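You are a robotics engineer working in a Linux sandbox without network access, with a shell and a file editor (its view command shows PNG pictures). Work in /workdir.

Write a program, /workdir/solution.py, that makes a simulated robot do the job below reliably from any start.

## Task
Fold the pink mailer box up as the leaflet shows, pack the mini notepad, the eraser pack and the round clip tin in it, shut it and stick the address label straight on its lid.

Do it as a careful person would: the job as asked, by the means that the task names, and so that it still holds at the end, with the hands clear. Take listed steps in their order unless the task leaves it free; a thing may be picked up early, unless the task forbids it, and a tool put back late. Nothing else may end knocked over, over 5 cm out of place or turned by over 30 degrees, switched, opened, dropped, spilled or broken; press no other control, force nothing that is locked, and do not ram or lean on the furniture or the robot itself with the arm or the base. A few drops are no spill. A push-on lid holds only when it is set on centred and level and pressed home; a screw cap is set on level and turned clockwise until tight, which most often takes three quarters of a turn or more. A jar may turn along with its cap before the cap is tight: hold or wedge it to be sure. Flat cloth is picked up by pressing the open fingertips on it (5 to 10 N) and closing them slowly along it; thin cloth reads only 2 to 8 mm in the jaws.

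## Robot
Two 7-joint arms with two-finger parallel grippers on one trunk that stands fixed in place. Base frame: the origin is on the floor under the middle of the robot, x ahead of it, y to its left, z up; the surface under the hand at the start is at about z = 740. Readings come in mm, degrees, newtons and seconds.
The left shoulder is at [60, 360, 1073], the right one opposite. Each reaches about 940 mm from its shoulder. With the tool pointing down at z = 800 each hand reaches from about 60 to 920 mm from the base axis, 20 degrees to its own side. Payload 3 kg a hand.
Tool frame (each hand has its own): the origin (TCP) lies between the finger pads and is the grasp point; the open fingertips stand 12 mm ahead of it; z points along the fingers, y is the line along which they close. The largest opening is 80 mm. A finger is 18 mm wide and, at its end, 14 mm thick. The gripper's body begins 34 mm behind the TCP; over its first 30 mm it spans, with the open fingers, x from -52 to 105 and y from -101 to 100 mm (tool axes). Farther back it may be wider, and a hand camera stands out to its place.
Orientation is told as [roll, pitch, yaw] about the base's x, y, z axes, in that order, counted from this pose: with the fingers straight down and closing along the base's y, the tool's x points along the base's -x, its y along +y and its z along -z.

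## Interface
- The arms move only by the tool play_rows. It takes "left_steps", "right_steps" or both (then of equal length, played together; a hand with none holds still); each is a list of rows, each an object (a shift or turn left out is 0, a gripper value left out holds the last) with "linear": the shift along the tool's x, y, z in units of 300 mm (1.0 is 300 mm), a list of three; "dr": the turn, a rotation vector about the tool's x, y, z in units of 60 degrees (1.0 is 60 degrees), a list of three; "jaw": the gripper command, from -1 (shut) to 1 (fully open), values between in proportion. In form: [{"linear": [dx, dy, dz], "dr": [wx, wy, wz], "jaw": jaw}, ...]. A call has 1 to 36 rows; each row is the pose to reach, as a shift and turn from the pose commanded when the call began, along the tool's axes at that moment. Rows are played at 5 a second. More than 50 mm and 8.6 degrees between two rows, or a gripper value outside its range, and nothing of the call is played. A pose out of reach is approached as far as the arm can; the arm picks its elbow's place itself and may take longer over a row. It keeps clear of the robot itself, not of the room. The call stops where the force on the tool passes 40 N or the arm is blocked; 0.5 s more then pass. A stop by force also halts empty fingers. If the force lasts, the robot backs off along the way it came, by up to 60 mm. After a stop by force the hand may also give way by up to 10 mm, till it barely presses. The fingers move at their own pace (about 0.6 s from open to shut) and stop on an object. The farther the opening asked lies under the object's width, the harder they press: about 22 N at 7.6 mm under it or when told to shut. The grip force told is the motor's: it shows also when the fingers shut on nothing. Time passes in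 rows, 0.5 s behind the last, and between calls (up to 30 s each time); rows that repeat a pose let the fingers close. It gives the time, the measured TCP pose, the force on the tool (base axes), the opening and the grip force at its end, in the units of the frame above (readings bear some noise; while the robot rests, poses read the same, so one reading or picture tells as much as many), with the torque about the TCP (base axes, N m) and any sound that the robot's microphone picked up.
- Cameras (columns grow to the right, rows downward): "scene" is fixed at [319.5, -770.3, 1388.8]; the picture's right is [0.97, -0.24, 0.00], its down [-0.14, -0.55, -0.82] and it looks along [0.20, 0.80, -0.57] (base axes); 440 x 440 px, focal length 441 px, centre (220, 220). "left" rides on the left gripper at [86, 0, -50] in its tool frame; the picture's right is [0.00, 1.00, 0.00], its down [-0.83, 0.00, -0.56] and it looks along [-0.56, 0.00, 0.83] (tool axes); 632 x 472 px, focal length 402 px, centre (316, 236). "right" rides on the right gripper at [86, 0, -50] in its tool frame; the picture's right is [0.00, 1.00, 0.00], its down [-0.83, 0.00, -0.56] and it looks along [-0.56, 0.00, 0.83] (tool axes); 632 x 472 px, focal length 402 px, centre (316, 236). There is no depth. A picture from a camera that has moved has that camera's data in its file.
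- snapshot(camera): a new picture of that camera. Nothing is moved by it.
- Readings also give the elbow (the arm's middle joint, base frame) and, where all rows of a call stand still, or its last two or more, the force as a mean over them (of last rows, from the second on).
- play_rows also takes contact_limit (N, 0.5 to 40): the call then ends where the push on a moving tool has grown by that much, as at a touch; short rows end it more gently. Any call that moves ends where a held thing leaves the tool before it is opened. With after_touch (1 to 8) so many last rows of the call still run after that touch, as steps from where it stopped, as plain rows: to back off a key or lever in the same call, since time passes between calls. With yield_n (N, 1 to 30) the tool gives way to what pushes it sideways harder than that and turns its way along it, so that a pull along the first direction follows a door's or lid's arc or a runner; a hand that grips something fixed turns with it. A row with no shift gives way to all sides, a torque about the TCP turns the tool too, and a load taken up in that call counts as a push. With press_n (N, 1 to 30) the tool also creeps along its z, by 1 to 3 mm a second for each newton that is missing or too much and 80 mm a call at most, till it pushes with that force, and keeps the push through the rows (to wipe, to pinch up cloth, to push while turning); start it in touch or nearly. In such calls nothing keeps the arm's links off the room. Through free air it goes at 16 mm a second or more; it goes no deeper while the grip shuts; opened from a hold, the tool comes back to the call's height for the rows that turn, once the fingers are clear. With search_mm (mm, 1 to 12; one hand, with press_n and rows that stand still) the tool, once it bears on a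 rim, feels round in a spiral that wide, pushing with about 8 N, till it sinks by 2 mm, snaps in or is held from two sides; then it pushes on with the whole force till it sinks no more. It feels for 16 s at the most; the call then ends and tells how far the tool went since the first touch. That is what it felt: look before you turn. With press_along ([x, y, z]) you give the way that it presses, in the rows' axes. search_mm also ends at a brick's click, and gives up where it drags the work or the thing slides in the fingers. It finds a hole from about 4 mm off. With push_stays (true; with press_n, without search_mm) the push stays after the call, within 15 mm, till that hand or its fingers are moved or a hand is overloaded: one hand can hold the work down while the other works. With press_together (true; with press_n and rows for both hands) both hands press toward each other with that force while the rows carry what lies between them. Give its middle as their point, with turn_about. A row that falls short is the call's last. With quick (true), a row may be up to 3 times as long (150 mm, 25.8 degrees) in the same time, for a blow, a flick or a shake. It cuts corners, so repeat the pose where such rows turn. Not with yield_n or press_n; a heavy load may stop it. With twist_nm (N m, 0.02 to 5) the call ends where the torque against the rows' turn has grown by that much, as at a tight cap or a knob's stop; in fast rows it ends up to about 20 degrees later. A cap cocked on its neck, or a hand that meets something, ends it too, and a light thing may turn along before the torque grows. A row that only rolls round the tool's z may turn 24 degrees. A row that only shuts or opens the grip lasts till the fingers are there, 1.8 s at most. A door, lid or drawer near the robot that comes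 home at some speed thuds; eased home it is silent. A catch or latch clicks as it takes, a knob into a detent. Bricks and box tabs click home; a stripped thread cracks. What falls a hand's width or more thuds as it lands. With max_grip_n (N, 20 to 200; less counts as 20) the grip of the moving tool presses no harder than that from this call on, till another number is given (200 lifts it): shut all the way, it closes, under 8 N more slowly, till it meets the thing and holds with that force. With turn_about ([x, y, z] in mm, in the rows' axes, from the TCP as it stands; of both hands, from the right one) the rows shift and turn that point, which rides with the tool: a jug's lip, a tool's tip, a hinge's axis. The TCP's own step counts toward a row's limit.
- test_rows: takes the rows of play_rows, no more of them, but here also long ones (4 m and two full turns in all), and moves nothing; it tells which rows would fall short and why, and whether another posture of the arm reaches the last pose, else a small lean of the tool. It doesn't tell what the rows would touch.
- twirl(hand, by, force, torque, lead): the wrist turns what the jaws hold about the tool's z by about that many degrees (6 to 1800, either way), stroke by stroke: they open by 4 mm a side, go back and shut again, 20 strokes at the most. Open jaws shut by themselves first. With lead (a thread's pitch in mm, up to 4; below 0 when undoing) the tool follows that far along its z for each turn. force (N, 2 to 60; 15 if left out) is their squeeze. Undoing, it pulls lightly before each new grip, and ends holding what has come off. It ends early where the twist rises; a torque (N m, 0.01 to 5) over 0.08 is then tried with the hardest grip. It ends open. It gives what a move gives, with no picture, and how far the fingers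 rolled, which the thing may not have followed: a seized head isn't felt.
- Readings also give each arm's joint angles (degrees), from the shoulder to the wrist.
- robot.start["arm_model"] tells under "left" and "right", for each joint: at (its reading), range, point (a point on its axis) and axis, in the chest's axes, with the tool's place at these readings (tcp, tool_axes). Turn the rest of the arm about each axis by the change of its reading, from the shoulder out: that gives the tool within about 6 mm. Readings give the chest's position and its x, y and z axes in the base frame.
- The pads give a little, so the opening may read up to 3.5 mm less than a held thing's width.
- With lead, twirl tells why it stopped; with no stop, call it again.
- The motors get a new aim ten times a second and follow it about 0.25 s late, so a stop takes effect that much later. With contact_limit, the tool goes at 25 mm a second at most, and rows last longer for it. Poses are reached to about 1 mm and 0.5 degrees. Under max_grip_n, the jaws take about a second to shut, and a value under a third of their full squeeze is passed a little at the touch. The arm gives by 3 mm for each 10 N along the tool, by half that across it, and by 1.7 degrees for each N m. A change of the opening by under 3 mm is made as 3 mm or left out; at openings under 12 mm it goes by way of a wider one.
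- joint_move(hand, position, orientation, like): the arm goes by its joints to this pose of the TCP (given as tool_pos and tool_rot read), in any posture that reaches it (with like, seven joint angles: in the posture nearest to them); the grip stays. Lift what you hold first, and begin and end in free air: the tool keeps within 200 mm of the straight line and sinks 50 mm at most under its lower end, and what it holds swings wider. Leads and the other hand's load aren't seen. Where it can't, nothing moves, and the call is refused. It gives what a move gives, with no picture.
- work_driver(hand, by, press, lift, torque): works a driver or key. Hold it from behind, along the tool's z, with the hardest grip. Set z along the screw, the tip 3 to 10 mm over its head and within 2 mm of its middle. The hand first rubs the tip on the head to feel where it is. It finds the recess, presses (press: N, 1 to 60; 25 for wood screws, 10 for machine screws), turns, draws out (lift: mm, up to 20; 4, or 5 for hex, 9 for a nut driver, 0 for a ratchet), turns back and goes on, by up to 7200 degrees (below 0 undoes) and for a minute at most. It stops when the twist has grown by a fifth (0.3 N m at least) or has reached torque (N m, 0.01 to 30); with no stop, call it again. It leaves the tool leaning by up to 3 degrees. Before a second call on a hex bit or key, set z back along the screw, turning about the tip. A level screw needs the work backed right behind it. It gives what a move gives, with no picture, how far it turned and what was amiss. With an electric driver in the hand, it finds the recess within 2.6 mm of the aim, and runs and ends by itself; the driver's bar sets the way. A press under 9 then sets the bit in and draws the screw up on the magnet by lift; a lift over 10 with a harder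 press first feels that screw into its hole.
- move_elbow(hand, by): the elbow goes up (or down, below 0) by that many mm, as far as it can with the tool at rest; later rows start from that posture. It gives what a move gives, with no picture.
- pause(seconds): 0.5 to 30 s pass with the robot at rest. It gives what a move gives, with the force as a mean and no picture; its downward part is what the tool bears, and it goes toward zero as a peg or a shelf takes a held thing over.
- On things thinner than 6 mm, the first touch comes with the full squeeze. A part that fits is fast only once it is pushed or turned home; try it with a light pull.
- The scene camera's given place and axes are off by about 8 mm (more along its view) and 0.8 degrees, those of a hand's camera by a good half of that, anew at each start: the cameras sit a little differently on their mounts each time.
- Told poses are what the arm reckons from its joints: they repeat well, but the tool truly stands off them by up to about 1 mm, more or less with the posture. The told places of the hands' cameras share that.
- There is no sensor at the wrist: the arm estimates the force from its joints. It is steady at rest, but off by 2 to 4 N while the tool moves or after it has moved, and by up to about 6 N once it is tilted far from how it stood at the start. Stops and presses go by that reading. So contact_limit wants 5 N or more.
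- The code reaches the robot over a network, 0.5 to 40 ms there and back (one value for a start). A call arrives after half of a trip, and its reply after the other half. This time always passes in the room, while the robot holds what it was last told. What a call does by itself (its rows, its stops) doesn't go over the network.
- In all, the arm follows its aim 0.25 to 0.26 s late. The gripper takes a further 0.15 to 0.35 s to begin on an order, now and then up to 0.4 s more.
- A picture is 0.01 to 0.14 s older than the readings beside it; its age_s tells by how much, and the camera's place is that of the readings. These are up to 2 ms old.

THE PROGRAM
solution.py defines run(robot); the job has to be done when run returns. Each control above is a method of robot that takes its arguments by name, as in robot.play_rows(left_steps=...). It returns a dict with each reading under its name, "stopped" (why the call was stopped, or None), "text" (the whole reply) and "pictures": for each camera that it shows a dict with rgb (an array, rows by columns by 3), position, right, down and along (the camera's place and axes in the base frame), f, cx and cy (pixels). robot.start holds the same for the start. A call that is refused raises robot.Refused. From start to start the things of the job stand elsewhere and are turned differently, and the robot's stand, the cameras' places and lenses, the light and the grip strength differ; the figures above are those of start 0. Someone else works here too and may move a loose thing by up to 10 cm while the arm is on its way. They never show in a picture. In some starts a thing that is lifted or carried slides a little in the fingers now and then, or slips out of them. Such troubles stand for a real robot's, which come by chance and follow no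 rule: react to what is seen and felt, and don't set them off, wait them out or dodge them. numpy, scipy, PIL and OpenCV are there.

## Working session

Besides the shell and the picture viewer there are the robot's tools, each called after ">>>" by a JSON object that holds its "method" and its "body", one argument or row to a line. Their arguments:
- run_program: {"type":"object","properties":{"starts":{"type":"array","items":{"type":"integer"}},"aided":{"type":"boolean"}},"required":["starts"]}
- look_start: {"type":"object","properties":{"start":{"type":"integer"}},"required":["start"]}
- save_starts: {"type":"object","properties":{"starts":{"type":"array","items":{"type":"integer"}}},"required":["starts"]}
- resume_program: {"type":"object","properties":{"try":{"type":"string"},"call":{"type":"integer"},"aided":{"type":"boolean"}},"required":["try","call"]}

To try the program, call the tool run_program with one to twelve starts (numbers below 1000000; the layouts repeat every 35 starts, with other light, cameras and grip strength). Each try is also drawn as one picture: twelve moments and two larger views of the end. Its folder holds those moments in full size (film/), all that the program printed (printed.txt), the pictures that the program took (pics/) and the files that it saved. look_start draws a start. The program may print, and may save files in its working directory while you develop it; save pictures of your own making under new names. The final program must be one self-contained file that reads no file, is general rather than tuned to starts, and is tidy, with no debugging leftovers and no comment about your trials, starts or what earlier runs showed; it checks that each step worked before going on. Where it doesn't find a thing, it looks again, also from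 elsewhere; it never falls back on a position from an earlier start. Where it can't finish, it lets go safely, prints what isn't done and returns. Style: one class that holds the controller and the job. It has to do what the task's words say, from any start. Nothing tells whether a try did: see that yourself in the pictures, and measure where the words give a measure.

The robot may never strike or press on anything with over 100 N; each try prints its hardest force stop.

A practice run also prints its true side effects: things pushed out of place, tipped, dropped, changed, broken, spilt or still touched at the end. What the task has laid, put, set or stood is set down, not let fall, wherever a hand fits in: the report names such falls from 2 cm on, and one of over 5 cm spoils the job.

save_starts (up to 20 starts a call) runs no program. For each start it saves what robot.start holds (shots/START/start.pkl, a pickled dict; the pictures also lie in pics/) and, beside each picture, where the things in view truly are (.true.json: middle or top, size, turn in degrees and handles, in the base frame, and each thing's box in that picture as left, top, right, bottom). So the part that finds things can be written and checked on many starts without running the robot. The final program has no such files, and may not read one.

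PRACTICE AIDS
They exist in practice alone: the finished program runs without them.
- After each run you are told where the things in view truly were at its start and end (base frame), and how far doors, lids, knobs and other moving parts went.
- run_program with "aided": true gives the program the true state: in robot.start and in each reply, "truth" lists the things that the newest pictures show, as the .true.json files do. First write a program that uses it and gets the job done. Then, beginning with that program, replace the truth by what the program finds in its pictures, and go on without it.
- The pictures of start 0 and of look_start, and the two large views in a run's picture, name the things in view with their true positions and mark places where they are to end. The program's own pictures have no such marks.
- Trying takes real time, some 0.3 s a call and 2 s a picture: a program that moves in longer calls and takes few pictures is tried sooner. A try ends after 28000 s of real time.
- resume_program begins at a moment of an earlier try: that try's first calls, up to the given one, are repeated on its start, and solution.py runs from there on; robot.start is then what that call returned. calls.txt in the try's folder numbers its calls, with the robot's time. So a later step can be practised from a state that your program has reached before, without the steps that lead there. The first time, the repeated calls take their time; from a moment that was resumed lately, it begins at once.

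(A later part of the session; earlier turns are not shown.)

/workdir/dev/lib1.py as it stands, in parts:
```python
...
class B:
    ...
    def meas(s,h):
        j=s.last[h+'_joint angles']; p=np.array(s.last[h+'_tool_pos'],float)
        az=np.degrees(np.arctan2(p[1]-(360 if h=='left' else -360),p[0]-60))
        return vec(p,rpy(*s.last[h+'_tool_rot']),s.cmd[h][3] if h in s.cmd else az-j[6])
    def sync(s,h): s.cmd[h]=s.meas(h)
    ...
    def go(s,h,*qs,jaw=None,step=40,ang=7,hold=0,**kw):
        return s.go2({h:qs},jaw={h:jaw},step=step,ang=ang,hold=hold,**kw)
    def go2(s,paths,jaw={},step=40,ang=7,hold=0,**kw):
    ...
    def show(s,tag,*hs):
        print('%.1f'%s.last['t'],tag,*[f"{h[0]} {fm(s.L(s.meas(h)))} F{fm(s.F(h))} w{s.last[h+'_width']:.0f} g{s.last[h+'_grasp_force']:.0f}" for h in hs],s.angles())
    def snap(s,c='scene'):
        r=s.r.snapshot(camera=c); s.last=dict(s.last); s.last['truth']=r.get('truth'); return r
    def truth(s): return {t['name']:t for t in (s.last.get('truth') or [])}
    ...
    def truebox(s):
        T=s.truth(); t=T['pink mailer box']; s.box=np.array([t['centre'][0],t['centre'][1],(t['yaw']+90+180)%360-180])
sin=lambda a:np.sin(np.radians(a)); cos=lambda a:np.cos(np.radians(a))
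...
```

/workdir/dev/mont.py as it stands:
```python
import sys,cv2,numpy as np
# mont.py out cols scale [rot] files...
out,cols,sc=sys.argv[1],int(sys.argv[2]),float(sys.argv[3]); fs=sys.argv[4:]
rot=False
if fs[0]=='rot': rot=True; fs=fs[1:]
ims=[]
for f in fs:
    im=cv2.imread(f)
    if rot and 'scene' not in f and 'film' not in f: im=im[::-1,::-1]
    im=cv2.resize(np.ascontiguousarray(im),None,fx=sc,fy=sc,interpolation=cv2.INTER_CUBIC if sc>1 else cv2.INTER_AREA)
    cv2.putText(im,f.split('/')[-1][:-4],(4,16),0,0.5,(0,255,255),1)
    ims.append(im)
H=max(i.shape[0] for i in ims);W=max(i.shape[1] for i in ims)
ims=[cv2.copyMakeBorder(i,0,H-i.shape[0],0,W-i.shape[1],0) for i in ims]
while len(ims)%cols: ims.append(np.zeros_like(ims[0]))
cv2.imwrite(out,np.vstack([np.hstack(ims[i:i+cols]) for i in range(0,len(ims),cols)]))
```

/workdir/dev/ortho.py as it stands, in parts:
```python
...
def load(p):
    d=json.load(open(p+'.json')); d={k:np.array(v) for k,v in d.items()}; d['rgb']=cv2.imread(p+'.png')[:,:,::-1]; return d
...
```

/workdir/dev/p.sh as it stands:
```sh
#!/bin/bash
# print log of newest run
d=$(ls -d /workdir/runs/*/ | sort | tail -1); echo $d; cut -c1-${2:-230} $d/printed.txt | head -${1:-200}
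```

View /workdir/runs/027_start0/film.png

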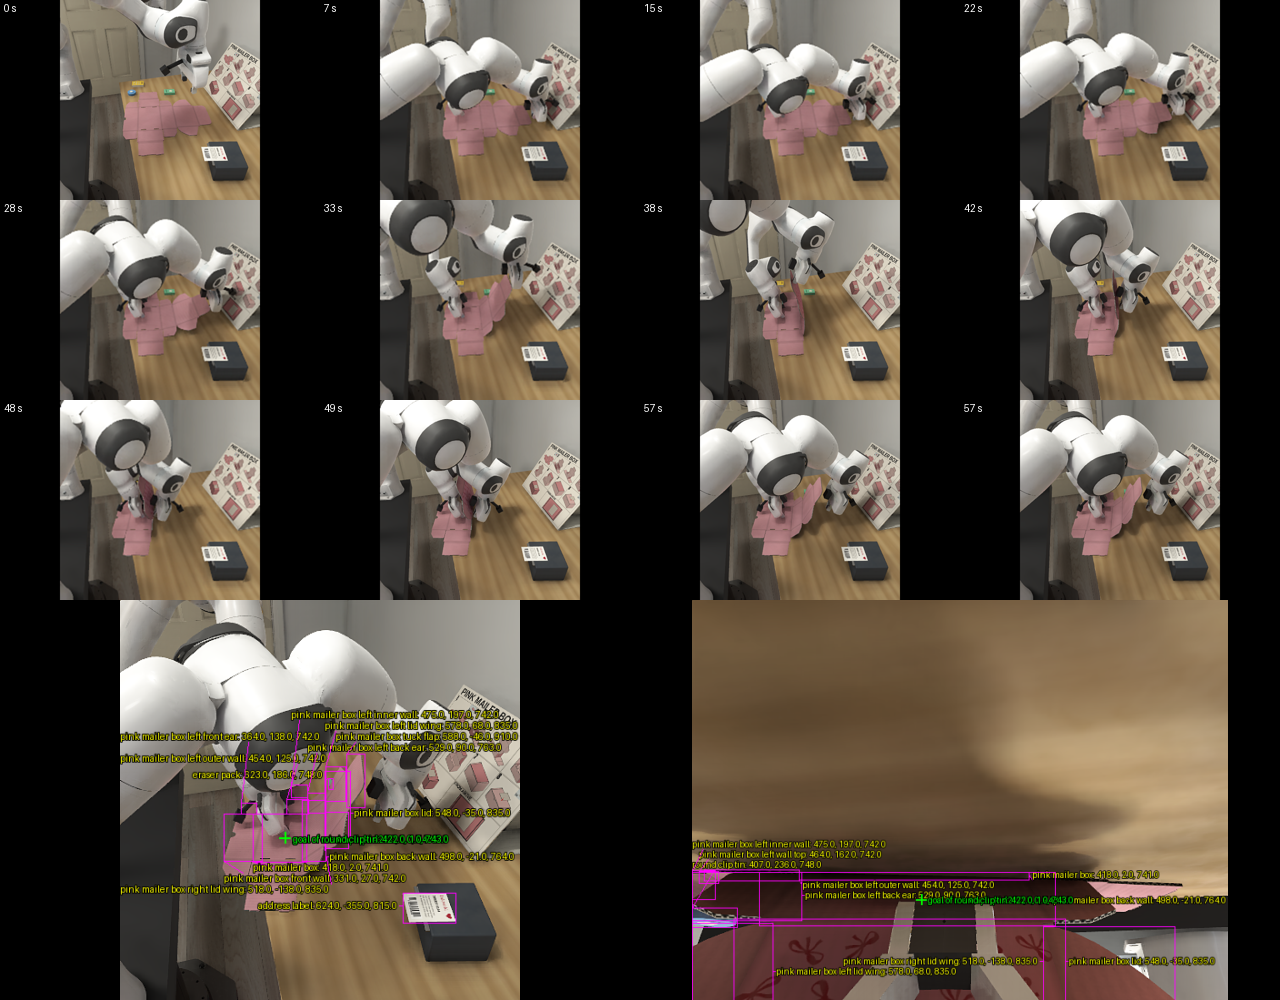

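```bash
cd /workdir; python3 dev/mont.py view/a.png 3 1.3 runs/027_start0/pics/029_scene.png runs/027_start0/pics/033_scene.png runs/027_start0/pics/040_scene.png; python3 - <<'EOF'
import pickle
L=pickle.load(open('/workdir/runs/027_start0/log.pkl','rb'))
for r in L[13:19]:
    print(r['t'],r['right_elbow'],r['right_joint angles'],r['left_elbow'],r['left_joint angles'],r['left_wrist_torque'])
print(L[17]['text'])
EOF
```

```text
34.6 [266.1, -325.0, 1324.0] [-4.4, 27.3, 37.6, 104.1, -15.3, 58.7, -130.5] [317.1, 352.0, 1274.1] [-11.5, 40.9, 45.8, 134.9, -112.1, 34.9, 118.0] [0.17, 0.01, -0.15]
36.1 [250.0, -329.1, 1337.0] [-7.5, 24.0, 42.1, 107.9, -5.9, 65.3, -132.8] [317.1, 352.0, 1274.1] [-11.5, 40.9, 45.8, 134.9, -112.1, 34.9, 118.0] [0.18, 0.04, -0.2]
37.7 [244.0, -330.8, 1342.2] [-9.4, 22.9, 45.3, 111.6, 1.9, 69.9, -134.2] [317.1, 352.0, 1274.1] [-11.5, 40.9, 45.7, 134.8, -112.1, 34.9, 118.0] [0.17, 0.03, -0.21]
39.5 [274.9, -335.8, 1318.0] [-8.4, 29.5, 41.8, 113.1, -2.4, 63.4, -135.2] [317.1, 352.0, 1274.1] [-11.5, 41.0, 45.7, 134.8, -112.1, 34.9, 118.0] [0.18, 0.03, -0.19]
41.1 [302.0, -333.8, 1290.9] [-6.1, 36.0, 38.5, 111.5, -6.1, 59.2, -134.8] [317.1, 352.0, 1274.1] [-11.5, 41.0, 45.7, 134.8, -112.1, 34.9, 118.0] [0.17, 0.03, -0.17]
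42.2 [307.9, -332.9, 1283.9] [-5.6, 37.4, 37.9, 111.2, -6.8, 58.4, -134.7] [317.0, 352.1, 1275.0] [-11.5, 40.8, 45.8, 134.9, -111.7, 34.8, 117.8] [-0.08, 0.0, 0.04]
t: 41.1
left_tool_pos: [434.5, 41.7, 757.8]
left_tool_rot: [0.0, -25.1, -10.1]
left_wrist_force: [-1.7, 2.5, 21.9]
left_still pressing with: 22
left_wrist_torque: [0.17, 0.03, -0.17]
left_width: 66.1
left_grasp_force: 0.0
left_joint angles: [-11.5, 41.0, 45.7, 134.8, -112.1, 34.9, 118.0]
left_elbow: [317.1, 352.0, 1274.1]
right_tool_pos: [512.9, -49.2, 847.2]
right_tool_rot: [0.2, -25.4, 169.3]
right_wrist_force: [-0.3, 1.1, 3.0]
right_wrist_torque: [-0.33, -0.05, 0.44]
right_width: 0.0
right_grasp_force: 16.8
right_joint angles: [-6.1, 36.0, 38.5, 111.5, -6.1, 59.2, -134.8]
right_elbow: [302.0, -333.8, 1290.9]
right joints allow a turn about the tool's z of: [280.0, -100.0]
chest position: [-0.3, -0.0, 1073.0]
chest axes: [[1.0, 0.0, 0.0003], [0.0, 1.0, 0.0], [-0.0003, 0.0, 1.0]]
```

View /workdir/view/a.png

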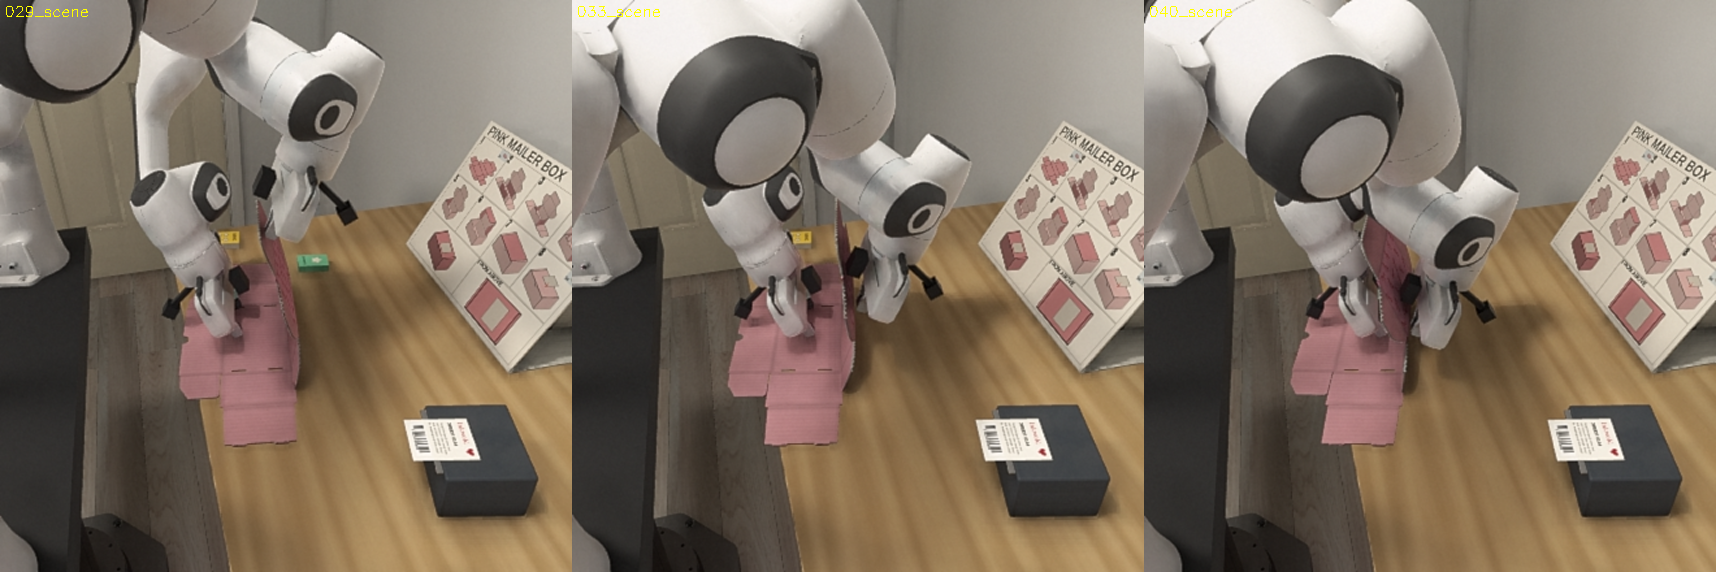

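```bash
cd /workdir; cat > dev/job1.py <<'EOF'
HAND={1:'left',-1:'right'}
class J(B):
    def up(s,h,z=200):
        q=s.L(s.cmd[h]); q[2]=max(q[2],z); s.go(h,s.W(*q))
    def chk(s,tag,*h):
        s.show(tag,*h)
        if s.last['stopped'] and 'changed by as much' not in s.last['text']: s.snap(); raise SystemExit
    def look(s):
        s.snap(); T=s.truth()
        for c in ('right','left'):
            if 'pink mailer box' in s.truth(): break
            s.snap(c)
        s.truebox()
    def thrust(s,h,P,x0,R,fs,sg=1):
        """P(d,u,z,twist,roll): pose d along flap, u across"""
        s.go(h,P(x0+18,0,60,3,0),P(x0+18,0,8,3,0),jaw=48)
        s.go(h,P(x0+18,0,-2,3,0),step=1.2,contact_limit=5)
        z=s.L(s.meas(h))[2]+.2
        s.go(h,P(x0+18,0,z,3,0),hold=1)
        s.go(h,P(x0+3,0,z,3,0),step=1.2,contact_limit=5); s.show('edge',h)
        ax=(s.L(P(1,0,0,0,0))-s.L(P(0,0,0,0,0)))[:3]
        def at(): q=s.L(s.cmd[h]); return q[:3]@ax,q[2]
        def pr(q,**k):
            s.go(h,q,press_n=7,press_along=s.along(h,-ax),**k); s.sync(h); return at()
        d,_=at(); d,z=pr(P(d,0,z,3,0),hold=2); s.show('press',h)
        d,z=pr(P(d-400/R,0,z+R*.115,3,0),step=2.5); s.show('rise',h)
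        d,z=pr(P(d,.6,z-38*sin(12),3,12),ang=2.5)
        d,z=pr(P(d,.6,z,-3,12),ang=2); s.show('swap',h)
        d,z=pr(P(d-R*.016,0,z+R*.09,-3,12),step=4); s.show('rise',h)
        s.go(h,*[P(d+(R+dr)*cos(f)-R*cos(12),0,z+(R+dr)*sin(f)-R*sin(12),-3,12) for f,dr in fs],step=12); s.show('arc',h)
    def flaphold(s,side):
        h=HAND[side]; s.go(h,s.W(0,side*195,170,-90*side,0,10*side),s.W(0,side*195,15,-90*side,0,10*side),jaw=66)
        s.hold(h,s.W(0,side*195,4,-90*side,0,10*side),24)
    def back1(s):
        W=s.W; h='right'
        s.go2({'left':[W(-15,30,170,0,5,0),W(-15,30,15,0,5,0)],h:[W(315,-10,170,3)]},jaw={'left':66,h:48})
        s.hold('left',W(-15,30,4,0,5,0)); s.chk('hold','left')
        P=lambda d,u,z,tw,ro: W(d,-10+u,z,tw,0,-ro)
        s.thrust(h,P,297,239,[(16,.3),(20,.8),(25,1.3),(30,2),(36,2.5),(43,2.5),(50,2.5),(57,2.5),(64,2.5),(70,2.5)])
        s.last=s.r.pause(seconds=2)
        q=s.L(s.cmd[h]); s.go(h,*[W(56.4+250*cos(f)+12,-10,245*sin(f)-12,-3,0,-12) for f in (60,50,40)],W(310,-10,160,0),step=20); s.look(); s.chk('back1',h,'left')
    def back2(s):
        W=s.W; h='right'; s.up('left',170); s.flaphold(1); s.chk('hold','left')
        A=lambda f,ov=20: W(56.4+241*cos(f)+10,0,241*sin(f)-ov,0)
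        s.go(h,W(310,0,110,0),jaw=0)
        for fs in ((33,40,50,60),(70,80,90,100)):
            s.go(h,*[A(f) for f in fs],step=15); s.chk('f%d'%fs[-1],h,'left')
        C=lambda t,r: W(56.4+r*cos(t)+1.5*sin(t)+9,0,1.5+r*sin(t)-1.5*cos(t),0)
        for t in (110,120,130,137,142):
            s.go(h,C(t,215),step=15); s.chk('t%d'%t,h,'left')
        s.last=s.r.pause(seconds=5); s.snap(); s.chk('held',h,'left')
        s.go(h,C(130,225),C(115,265),C(100,275),step=25); s.look(); s.chk('free',h,'left')
    def front2(s):
        W=s.W; h='right'
        P=lambda t,r=52: W(-56.5-r*cos(t)-1.5*sin(t)-9,10,1.5+r*sin(t)-1.5*cos(t),0,-10,-8)
        s.go(h,W(-60,10,280,0,-10,-8),W(-120,10,150,0,-10,-8),W(-120,10,46,0,-10,-8))
        s.go(h,*[P(t) for t in np.linspace(60,128,9)],step=8); s.chk('128',h,'left')
        s.go(h,P(138),step=1.5,contact_limit=6); s.chk('138',h,'left')
        s.last=s.r.pause(seconds=5); s.chk('held',h,'left')
        s.go(h,*[P(t) for t in np.linspace(125,65,5)],W(-110,10,130,0,-10,-8),step=20); s.look(); s.chk('free',h,'left')
EOF
cat dev/lib1.py dev/job1.py > solution.py; cat >> solution.py <<'EOF'
def run(robot):
    b=J(robot); b.look()
    try:
        b.up('right'); b.back1(); b.back2(); b.front2()
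    except SystemExit: pass
EOF
```

```text
(no output)
```

>>> {"method": "resume_program", "body": {
  "try": "019_start0",
  "call": 74,
  "aided": true
}}

```text
start 0: the program ran to its end; ended at 191 s after 40 calls; force stops 0; side effects: order box left inner is still touched; picture: runs/028_start0/film.png
truly, at the start (base frame, mm): pink mailer box middle [461.0, -8.0, 741.0], turned -100.0 degrees; mini notepad middle [459.0, 330.0, 748.0], turned -101.0 degrees; pink mailer box inside top [464.0, -9.0, 743.0], turned -100.0 degrees; eraser pack middle [623.0, 186.0, 748.0], turned -102.0 degrees; round clip tin middle [407.0, 236.0, 748.0], turned 23.0 degrees; address label middle [624.0, -355.0, 815.0], turned -104.0 degrees; pink mailer box right lid wing middle [619.0, -146.0, 741.0], turned to 0.0 degrees (shut 90.0, open 0.0); pink mailer box right back ear middle [528.0, -137.0, 741.0], turned to 0.0 degrees (shut 90.0, open 0.0); pink mailer box lid middle [638.0, -40.0, 741.0], turned to -0.0 degrees (shut 90.0, open 0.0); pink mailer box right outer wall middle [438.0, -134.0, 741.0], turned to -0.0 degrees (shut 90.0, open 0.0); pink mailer box back wall middle [550.0, -24.0, 741.0], turned to -0.0 degrees (shut 90.0, open 0.0); pink mailer box right wall top middle [431.0, -171.0, 741.0], turned to 0.0 degrees (shut 90.0, open 0.0); label feeder middle [666.0, -365.0, 777.0], turned -104.0 degrees; pink mailer box right inner wall middle [424.0, -208.0, 741.0], turned to 0.0 degrees (shut 90.0, open 0.0); pink mailer box tuck flap middle [722.0, -56.0, 741.0], turned to -0.0 degrees (shut 90.0, open 0.0); pink mailer box right front ear middle [352.0, -105.0, 741.0], turned to -0.0 degrees (shut 90.0, open 0.0)
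truly, at the end (base frame, mm): pink mailer box middle [438.0, -8.0, 742.0], turned -102.0 degrees; pink mailer box inside top [442.0, -9.0, 743.0], turned -102.0 degrees; eraser pack middle [623.0, 186.0, 748.0], turned -102.0 degrees; round clip tin middle [396.0, 239.0, 748.0], turned 25.0 degrees; address label middle [624.0, -355.0, 815.0], turned -104.0 degrees; pink mailer box left inner wall middle [481.0, 191.0, 741.0], turned to 0.5 degrees (shut 90.0, open 0.0); pink mailer box left wall top middle [473.0, 154.0, 741.0], turned to -0.4 degrees (shut 90.0, open 0.0); pink mailer box left outer wall middle [465.0, 117.0, 741.0], turned to -0.0 degrees (shut 90.0, open 0.0); pink mailer box left front ear middle [397.0, 119.0, 773.0], turned to 0.0 degrees (shut 90.0, open 0.0); pink mailer box left back ear middle [547.0, 86.0, 754.0], turned to 0.1 degrees (shut 90.0, open 0.0); pink mailer box front wall middle [373.0, 6.0, 774.0], turned to 71.7 degrees (shut 90.0, open 0.0); pink mailer box left lid wing middle [627.0, 62.0, 791.0], turned to 0.1 degrees (shut 90.0, open 0.0); pink mailer box back wall middle [525.0, -26.0, 755.0], turned to 22.5 degrees (shut 90.0, open 0.0); pink mailer box right front ear middle [349.0, -107.0, 773.0], turned to 0.0 degrees (shut 90.0, open 0.0); pink mailer box lid middle [604.0, -43.0, 791.0], turned to 2.9 degrees (shut 90.0, open 0.0); pink mailer box right outer wall middle [412.0, -133.0, 742.0], turned to 0.0 degrees (shut 90.0, open 0.0)
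truly, parts that move: pink mailer box right lid wing turns from 90 (shut) to 0 (open) degrees: 0 at the start, 0 to 0.1 on the way, 0.1 at the end; pink mailer box right back ear turns from 90 (shut) to 0 (open) degrees: 0 at the start, 0 to 0.1 on the way, 0.1 at the end; pink mailer box lid turns from 90 (shut) to 0 (open) degrees: -0 at the start, -0 to 16.3 on the way, 2.9 at the end; pink mailer box right outer wall turns from 90 (shut) to 0 (open) degrees: -0 at the start, -0 to -0 on the way, 0 at the end; pink mailer box back wall turns from 90 (shut) to 0 (open) degrees: -0 at the start, -0 to 57.5 on the way, 22.5 at the end; pink mailer box right wall top turns from 90 (shut) to 0 (open) degrees: 0 at the start, 0 to 0 on the way, 0 at the end; pink mailer box right inner wall turns from 90 (shut) to 0 (open) degrees: 0 at the start, 0 to 0 on the way, 0 at the end; pink mailer box tuck flap turns from 90 (shut) to 0 (open) degrees: -0 at the start, -0 to 5.8 on the way, 1.2 at the end
rm would meet the other arm; short by 14.0 mm and 0.0 degrees)
173.3 t130 r [-23.8 4.1 198 -0.3 0 -0] F[0.5 0.9 -0.4] w0 g17 l [0.8 195 4.4 -90 0 9.9] F[-9.3 -0.7 23.9] w66 g0 bw=22 fw=72 ld=3 box[438 -8.0 742],-12,0
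   | right hand out of reach, approached as far as the arm can: row 1 (row 1: the arm would meet the other arm; short by 14.0 mm and 0.0 degrees)
174.1 t137 r [-23.9 4.1 198 -0.3 0.3 -0] F[0.4 0.8 -0.4] w0 g17 l [0.8 195 4.4 -90 0 9.9] F[-9.1 -0.7 23.6] w66 g0 bw=22 fw=72 ld=3 box[438 -8.0 742],-12,0
   | right hand out of reach, approached as far as the arm can: row 1 (row 1: the arm would meet the other arm; short by 14.0 mm and 0.0 degrees)
174.8 t142 r [-23.9 4.1 198 -0.3 0.3 -0] F[0.4 0.8 -0.4] w0 g18 l [0.8 195 4.4 -90 0 9.9] F[-9.2 -0.5 23.6] w66 g0 bw=22 fw=72 ld=3 box[438 -8.0 742],-12,0
180.3 held r [-23.9 4.1 198 -0.3 0.3 -0] F[0.4 0.9 -0.5] w0 g17 l [0.8 195 4.4 -90 0 9.9] F[-9.0 -0.7 23.5] w66 g0 bw=22 fw=72 ld=3 box[438 -8.0 742],-12,0
   | right hand out of reach, approached as far as the arm can: row 1 (row 1: the arm would meet the other arm; short by 20.0 mm and 0.0 degrees)
181.1 free r [-25.9 3.2 198 0.7 0.3 -0] F[0.4 0.8 -0.5] w0 g17 l [-4.6 195 4.4 -89 -0 9.9] F[-8.9 -0.9 23.5] w66 g0 bw=22 fw=72 ld=3 box[438 -8.0 742],-12,0
   | right hand out of reach, approached as far as the arm can: row 6 (row 6: the arm would meet the other arm; short by 34.0 mm and 0.0 degrees)
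   | right hand out of reach, approached as far as the arm can: row 1 (row 1: the arm would meet the other arm; short by 7.0 mm and 0.0 degrees)
183.6 128 r [-90 10.1 213 -0 -10.2 -8.2] F[-1.2 1.6 -2.0] w0 g18 l [-4.5 195 4.4 -89 -0 9.9] F[-8.4 -0.9 23.2] w66 g0 bw=22 fw=72 ld=3 box[438 -8.0 742],-12,0
   | right hand out of reach, approached as far as the arm can: row 3 (row 3: the arm would meet the other arm; short by 4.0 mm and 0.0 degrees)
184.7 138 r [-90 10.0 213 -0 -10.2 -8.2] F[-1.0 1.6 -2.1] w0 g17 l [-4.5 195 4.4 -89 -0 9.9] F[-8.6 -0.9 23.5] w66 g0 bw=22 fw=72 ld=3 box[438 -8.0 742],-12,0
190.3 held r [-90 10.1 213 -0 -10.2 -8.2] F[-0.8 1.6 -1.9] w0 g18 l [-4.4 195 4.4 -89 -0 9.9] F[-8.5 -0.8 23.4] w66 g0 bw=22 fw=72 ld=3 box[438 -8.0 742],-12,0
   | right hand out of reach, approached as far as the arm can: row 1 (row 1: the arm would meet the other arm; short by 20.0 mm and 0.0 degrees)
191.0 free r [-90 10.0 213 -0 -10.2 -8.2] F[-0.8 1.5 -2.0] w0 g17 l [-4.4 195 4.4 -89 -0 9.9] F[-8.5 -1.0 23.5] w66 g0 bw=22 fw=72 ld=3 box[438 -8.0 742],-12,0
```

```bash
cd /workdir; dev/p.sh 22 190; cat runs/028_start0/calls.txt | tail -42| tr '\n' ';'; ls runs/028_start0/film; python3 dev/mont.py view/a.png 3 1.2 runs/028_start0/film/{08,09,11}*
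```

```text
/workdir/runs/028_start0/
126.5 hold l [-14.3 30 3.7 0.3 4.5 0] F[-8.5 6.0 23.0] w66 g0 fw=72 box[436 -7.0 741],-11,0
   | stopped in row 9 (right hand): the force on the tool changed by as much as was asked; the commanded pose now lies on the row's line, as far along as the tool got
   | stopped in row 9 (right hand): the force on the tool changed by as much as was asked; the commanded pose now lies on the row's line, as far along as the tool got
134.5 edge r [308 -10.0 1.0 2.7 -0.4 -0] F[0.6 3.5 -0] w47 g0 fw=72 box[436 -7.0 741],-11,0
135.7 press r [308 -10.2 1.5 2.7 -0.3 -0] F[6.8 3.2 -0.7] w47 g1 fw=72 box[436 -7.0 741],-11,0
138.6 rise r [306 -10.6 29.2 3.0 -0 0] F[7.6 2.1 0.9] w47 g0 bw=3 fw=72 ld=5 box[436 -7.0 741],-11,0
141.4 swap r [306 -10.4 21.2 -2.3 0 -12.0] F[7.5 -2.4 0] w47 g1 bw=3 fw=72 ld=5 tf=2 box[436 -7.0 741],-11,0
143.2 rise r [303 -10.0 42 -2.9 -0 -11.8] F[4.3 -1.6 -0] w48 g1 bw=5 fw=72 ld=8 tf=3 box[436 -7.0 741],-11,0
148.9 arc r [149 -6.8 219 -3.5 0 -11.9] F[1.0 0.8 -1.7] w47 g0 bw=57 fw=72 ld=16 tf=6 box[436 -7.0 741],-11,0
154.4 back1 r [308 -7.1 160 -0 0 -0] F[-0.9 1.6 0] w47 g0 l [-14.1 30 3.4 0 4.5 0] F[-5.9 2.9 21.5] w66 g0 bw=24 fw=72 box[436 -8.0 741],-11,0
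163.3 hold l [0.6 195 4.4 -90 0 9.9] F[-9.7 -0.5 23.7] w66 g0 bw=22 fw=72 ld=3 box[438 -8.0 742],-12,0
167.6 f60 r [185 2.2 189 -0.3 0 -0] F[-0.6 2.0 -1.0] w0 g17 l [0.7 195 4.4 -90 0 9.9] F[-9.0 -0.6 22.9] w66 g0 bw=22 fw=72 ld=3 box[438 -8.0 742],-12,0
170.5 f100 r [22.6 4.0 218 -0.3 0 -0] F[-1.0 1.5 -0.3] w0 g17 l [0.7 195 4.4 -90 0 9.9] F[-8.3 -0.9 21.8] w66 g0 bw=22 fw=72 ld=3 box[438 -8.0 742],-12,0
171.7 t110 r [-8.7 4.3 205 -0.3 0 -0] F[-0 1.6 -1.2] w0 g17 l [0.7 195 4.4 -90 0 9.9] F[-9.2 -0.3 23.8] w66 g0 bw=22 fw=72 ld=3 box[438 -8.0 742],-12,0
   | right hand out of reach, approached as far as the arm can: row 2 (row 2: the arm would meet the other arm; short by 9.0 mm and 0.0 degrees)
172.6 t120 r [-23.3 4.2 199 -0.3 0 -0] F[0 1.9 -0.5] w0 g17 l [0.8 195 4.4 -90 0 9.9] F[-8.9 -0.7 23.5] w66 g0 bw=22 fw=72 ld=3 box[438 -8.0 742],-12,0
   | right hand out of reach, approached as far as the arm can: row 1 (row 1: the arm would meet the other arm; short by 14.0 mm and 0.0 degrees)
173.3 t130 r [-23.8 4.1 198 -0.3 0 -0] F[0.5 0.9 -0.4] w0 g17 l [0.8 195 4.4 -90 0 9.9] F[-9.3 -0.7 23.9] w66 g0 bw=22 fw=72 ld=3 box[438 -8.0 742],-12,0
   | right hand out of reach, approached as far as the arm can: row 1 (row 1: the arm would meet the other arm; short by 14.0 mm and 0.0 degrees)
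174.1 t137 r [-23.9 4.1 198 -0.3 0.3 -0] F[0.4 0.8 -0.4] w0 g17 l [0.8 195 4.4 -90 0 9.9] F[-9.1 -0.7 23.6] w66 g0 bw=22 fw=72 ld=3 box[438 -8.0 742],-12,0
   | right hand out of reach, approached as far as the arm can: row 1 (row 1: the arm would meet the other arm; short by 14.0 mm and 0.0 degrees)
174.8 t142 r [-23.9 4.1 198 -0.3 0.3 -0] F[0.4 0.8 -0.4] w0 g18 l [0.8 195 4.4 -90 0 9.9] F[-9.2 -0.5 23.6] w66 g0 bw=22 fw=72 ld=3 box[438 -8.0 742],-12,0
73 118.0 s pause;74 118.0 s snapshot;75 118.1 s snapshot;76 119.3 s play_rows;77 123.4 s play_rows;78 124.6 s play_rows;79 126.5 s play_rows;80 128.8 s play_rows;81 131.3 s play_rows;82 132.2 s play_rows;83 134.5 s play_rows;84 135.7 s play_rows;85 138.6 s play_rows;86 140.1 s play_rows;87 141.4 s play_rows;88 143.2 s play_rows;89 148.9 s play_rows;90 151.4 s pause;91 154.4 s play_rows;92 154.4 s snapshot;93 156.0 s play_rows;94 160.3 s play_rows;95 161.4 s play_rows;96 163.3 s play_rows;97 164.9 s play_rows;98 167.6 s play_rows;99 170.5 s play_rows;100 171.7 s play_rows;101 172.6 s play_rows;102 173.3 s play_rows;103 174.1 s play_rows;104 174.8 s play_rows;105 180.3 s pause;106 180.3 s snapshot;107 181.1 s play_rows;108 181.1 s snapshot;109 182.9 s play_rows;110 183.6 s play_rows;111 184.7 s play_rows;112 190.3 s pause;113 191.0 s play_rows;114 191.0 s snapshot;00_118s.png
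01_118s.png
02_125s.png
03_131s.png
04_139s.png
05_149s.png
06_163s.png
07_173s.png
08_180s.png
09_181s.png
10_191s.png
11_191s.png
```

View /workdir/view/a.png

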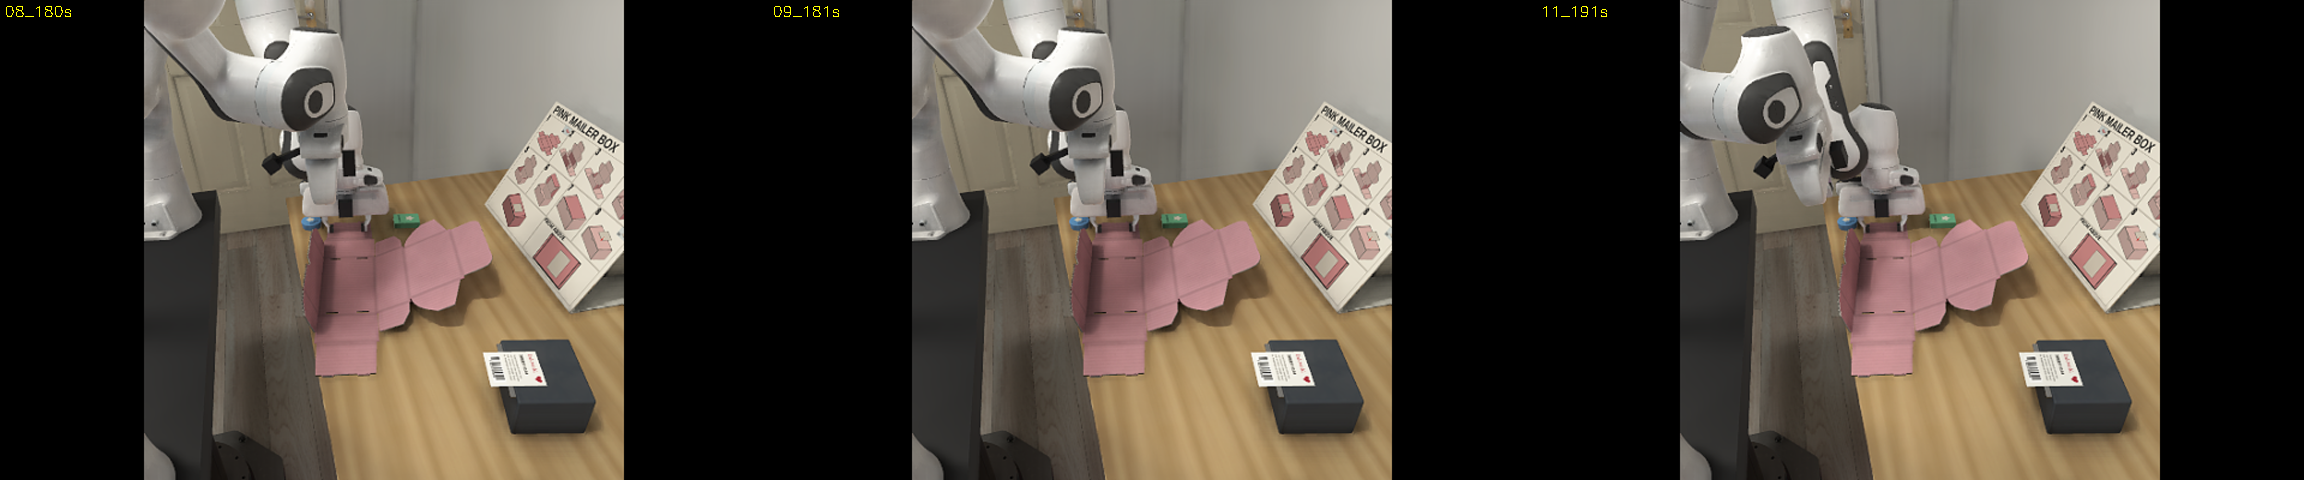

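```bash
cd /workdir; python3 - <<'EOF'
s=open('dev/job1.py').read()
a=s.index("    def flaphold"); b=s.index("    def back1")
s=s[:a]+'''    def flaphold(s,side):
        h=HAND[side]; s.go(h,s.W(0,side*195,170,-90*side,0,18*side),s.W(0,side*195,15,-90*side,0,18*side),jaw=66)
        s.hold(h,s.W(0,side*195,5.5,-90*side,0,18*side),25)
'''+s[b:]
a=s.index("    def back2")
s=s[:a]+'''    def back2(s):
        W=s.W; h='right'; s.up('left',170); s.flaphold(1); s.chk('hold','left')
        A=lambda f,ov=25: W(56.4+241*cos(f)+10,-40,241*sin(f)-ov,0,0,-12)
        s.go(h,W(310,-40,70,0,0,-12),jaw=0)
        for fs in ((24,30,36,43,50,60),(70,80,90,100)):
            s.go(h,*[A(f) for f in fs],step=15); s.chk('f%d'%fs[-1],h,'left')
        C=lambda t,r: W(56.4+r*cos(t)+1.5*sin(t)+9,-40,1.5+r*sin(t)-1.5*cos(t),0,0,-12)
        for t in (110,120,130,137,143):
            s.go(h,C(t,215),step=15); s.chk('t%d'%t,h,'left')
        s.last=s.r.pause(seconds=5); s.snap(); s.chk('held',h,'left')
        s.go(h,C(130,220),C(115,225),C(100,228),C(85,230),C(72,235),C(72,290),step=25); s.look(); s.chk('free',h,'left')
    def front2(s):
        W=s.W; h='right'; o=(0,-10,-12)
        P=lambda t,r=60: W(-56.5-r*cos(t)-1.5*sin(t)-9,-25,3.5+r*sin(t)-1.5*cos(t),*o)
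        s.go(h,W(-60,-60,290,*o),W(-120,-40,150,*o),W(-120,-25,50,*o))
        s.go(h,*[P(t) for t in np.linspace(60,128,9)],step=8); s.chk('128',h,'left')
        s.go(h,P(138),step=1.5,contact_limit=6); s.chk('138',h,'left')
        s.last=s.r.pause(seconds=5); s.chk('held',h,'left')
        s.go(h,*[P(t) for t in np.linspace(125,65,5)],W(-110,-25,130,*o),step=20); s.look(); s.chk('free',h,'left')
'''
open('dev/job1.py','w').write(s)
EOF
cat dev/lib1.py dev/job1.py > solution.py; cat >> solution.py <<'EOF'
def run(robot):
    b=J(robot); b.look()
    try:
        b.back2(); b.front2()
    except SystemExit: pass
EOF
```

```text
(no output)
```

>>> {"method": "resume_program", "body": {
  "try": "028_start0",
  "call": 92,
  "aided": true
}}

```text
start 0: the program ran to its end; ended at 204 s after 23 calls; force stops 1, the hardest at 40 N; side effects: order box left inner is still touched; picture: runs/029_start0/film.png
truly, at the start (base frame, mm): pink mailer box middle [461.0, -8.0, 741.0], turned -100.0 degrees; mini notepad middle [459.0, 330.0, 748.0], turned -101.0 degrees; pink mailer box inside top [464.0, -9.0, 743.0], turned -100.0 degrees; eraser pack middle [623.0, 186.0, 748.0], turned -102.0 degrees; round clip tin middle [407.0, 236.0, 748.0], turned 23.0 degrees; address label middle [624.0, -355.0, 815.0], turned -104.0 degrees; pink mailer box right lid wing middle [619.0, -146.0, 741.0], turned to 0.0 degrees (shut 90.0, open 0.0); pink mailer box right back ear middle [528.0, -137.0, 741.0], turned to 0.0 degrees (shut 90.0, open 0.0); pink mailer box lid middle [638.0, -40.0, 741.0], turned to -0.0 degrees (shut 90.0, open 0.0); pink mailer box right outer wall middle [438.0, -134.0, 741.0], turned to -0.0 degrees (shut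 90.0, open 0.0); pink mailer box back wall middle [550.0, -24.0, 741.0], turned to -0.0 degrees (shut 90.0, open 0.0); pink mailer box right wall top middle [431.0, -171.0, 741.0], turned to 0.0 degrees (shut 90.0, open 0.0); label feeder middle [666.0, -365.0, 777.0], turned -104.0 degrees; pink mailer box right inner wall middle [424.0, -208.0, 741.0], turned to 0.0 degrees (shut 90.0, open 0.0); pink mailer box tuck flap middle [722.0, -56.0, 741.0], turned to -0.0 degrees (shut 90.0, open 0.0); pink mailer box right front ear middle [352.0, -105.0, 741.0], turned to -0.0 degrees (shut 90.0, open 0.0)
truly, at the end (base frame, mm): pink mailer box middle [439.0, -9.0, 742.0], turned -102.0 degrees; pink mailer box inside top [443.0, -10.0, 743.0], turned -102.0 degrees; eraser pack middle [623.0, 186.0, 748.0], turned -102.0 degrees; round clip tin middle [396.0, 239.0, 748.0], turned 25.0 degrees; address label middle [624.0, -355.0, 815.0], turned -104.0 degrees; pink mailer box left inner wall middle [482.0, 190.0, 741.0], turned to 0.6 degrees (shut 90.0, open 0.0); pink mailer box left wall top middle [474.0, 153.0, 741.0], turned to -0.6 degrees (shut 90.0, open 0.0); pink mailer box left outer wall middle [466.0, 116.0, 742.0], turned to -0.0 degrees (shut 90.0, open 0.0); pink mailer box left front ear middle [402.0, 117.0, 774.0], turned to -1.2 degrees (shut 90.0, open 0.0); pink mailer box left back ear middle [527.0, 90.0, 774.0], turned to -0.8 degrees (shut 90.0, open 0.0); pink mailer box front wall middle [378.0, 4.0, 775.0], turned to 80.4 degrees (shut 90.0, open 0.0); pink mailer box right front ear middle [354.0, -108.0, 774.0], turned to -1.2 degrees (shut 90.0, open 0.0); pink mailer box left lid wing middle [543.0, 79.0, 862.0], turned to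 0.1 degrees (shut 90.0, open 0.0); pink mailer box lid middle [520.0, -26.0, 863.0], turned to 5.0 degrees (shut 90.0, open 0.0); pink mailer box right outer wall middle [412.0, -134.0, 742.0], turned to 0.0 degrees (shut 90.0, open 0.0); pink mailer box back wall middle [503.0, -22.0, 775.0], turned to 75.4 degrees (shut 90.0, open 0.0)
truly, parts that move: pink mailer box right lid wing turns from 90 (shut) to 0 (open) degrees: 0 at the start, 0 to 0.1 on the way, 0.1 at the end; pink mailer box right back ear turns from 90 (shut) to 0 (open) degrees: 0 at the start, -0.8 to 0.1 on the way, -0.8 at the end; pink mailer box lid turns from 90 (shut) to 0 (open) degrees: -0 at the start, -0 to 16.3 on the way, 5 at the end; pink mailer box right outer wall turns from 90 (shut) to 0 (open) degrees: -0 at the start, -0 to -0 on the way, 0 at the end; pink mailer box back wall turns from 90 (shut) to 0 (open) degrees: -0 at the start, -0 to 134.9 on the way, 75.4 at the end; pink mailer box right wall top turns from 90 (shut) to 0 (open) degrees: 0 at the start, 0 to 0 on the way, -0 at the end; pink mailer box right inner wall turns from 90 (shut) to 0 (open) degrees: 0 at the start, 0 to 0 on the way, 0 at the end; pink mailer box tuck flap turns from 90 (shut) to 0 (open) degrees: -0 at the start, -0 to 5.8 on the way, 1.5 at the end
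   | stopped in row 20 (left hand): the force on the tool passed its limit at 40 N (the readings are from after the stop); the commanded pose is now the measured one
163.5 hold l [0.4 196 5.6 -90 -0 18.0] F[-8.3 -1.7 24.8] w66 g1 bw=22 fw=72 ld=3 box[439 -9.0 742],-12,0
168.3 f60 r [186 -40 183 -0 -0 -12.1] F[0.7 2.7 -0.6] w0 g17 l [0.6 196 5.6 -90 -0 18.0] F[-7.8 -1.7 24.0] w66 g1 bw=52 fw=72 ld=12 tf=3 box[438 -9.0 742],-12,0
171.2 f100 r [24.5 -40 212 -0 -0.3 -12.2] F[0.8 1.9 -0.6] w0 g17 l [0.7 196 5.6 -90 -0 18.0] F[-7.1 -1.8 22.5] w66 g0 bw=93 ld=13 tf=3 box[438 -9.0 742],-12,0
172.3 t110 r [-7.1 -40 203 -0 -0.3 -12.1] F[1.4 1.7 -0.8] w0 g17 l [0.7 196 5.6 -90 -0 18.0] F[-5.5 -2.1 23.9] w66 g0 bw=102 fw=72 ld=12 tf=3 box[438 -9.0 742],-12,0
173.5 t120 r [-41 -40 188 -0 -0.3 -12.1] F[0.3 1.6 -0.8] w0 g17 l [0.7 196 5.6 -90 -0 18.0] F[-5.1 -1.8 23.5] w66 g1 fw=72 ld=12 tf=3 box[438 -9.0 742],-12,0
174.6 t130 r [-72 -40 166 -0 -0.3 -12.1] F[-1.6 1.3 1.0] w0 g18 l [0.7 196 5.6 -90 -0 18.0] F[-5.7 -2.1 24.1] w66 g1 fw=72 ld=11 tf=3 box[438 -9.0 742],-12,0
175.5 t137 r [-91 -40 149 -0 -0 -12.1] F[0 0.3 -0] w0 g17 l [0.7 196 5.6 -90 -0 18.0] F[-5.6 -2.0 24.2] w66 g0 fw=72 ld=11 tf=3 box[438 -9.0 742],-12,0
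176.4 t143 r [-106 -40 131 -0 -0 -12.1] F[-0.6 2.5 0.4] w0 g17 l [0.7 196 5.6 -90 -0 18.0] F[-5.6 -2.0 24.1] w66 g0 fw=72 ld=13 tf=3 box[438 -9.0 742],-12,0
182.0 held r [-106 -40 131 -0 -0 -12.1] F[-0.5 1.9 0] w0 g17 l [0.7 196 5.6 -90 -0 18.0] F[-5.4 -2.1 23.8] w66 g1 bw=135 fw=72 ld=13 tf=3 box[438 -9.0 742],-12,0
186.1 free r [154 -37 276 0.9 -0 -12.1] F[-1.1 2.0 -0.4] w0 g18 l [-4.8 196 5.6 -89 -0.4 18.0] F[-5.6 -2.2 24.2] w66 g0 bw=76 fw=72 ld=5 box[438 -9.0 742],-12,0
193.9 128 r [-30 -25.1 51 0 -10.3 -12.2] F[-3.2 3.2 1.6] w0 g18 l [-4.5 196 5.5 -89 -0.4 18.0] F[-6.2 -2.6 26.0] w66 g0 bw=76 fw=127 ld=5 box[439 -9.0 742],-12,0
195.8 138 r [-22.6 -25.0 45 0 -10.3 -12.1] F[-2.5 3.2 3.2] w0 g17 l [-4.5 196 5.5 -89 -0.4 18.0] F[-5.8 -2.4 25.9] w66 g0 bw=76 fw=136 ld=5 box[439 -9.0 741],-12,0
201.3 held r [-22.3 -25.1 44 0 -10.3 -12.1] F[-1.8 3.2 2.5] w0 g17 l [-4.5 196 5.5 -89 -0.4 18.0] F[-5.9 -2.5 26.2] w66 g0 bw=75 fw=137 lfe=-3 ld=5 rfe=-3 box[439 -9.0 742],-12,0
203.7 free r [-111 -24.6 129 -0 -10.1 -12.1] F[1.1 1.9 -1.0] w0 g18 l [-5.5 196 5.5 -89 -0.4 18.1] F[-5.9 -2.0 23.9] w66 g1 bw=75 fw=80 ld=5 box[439 -9.0 742],-12,0
```

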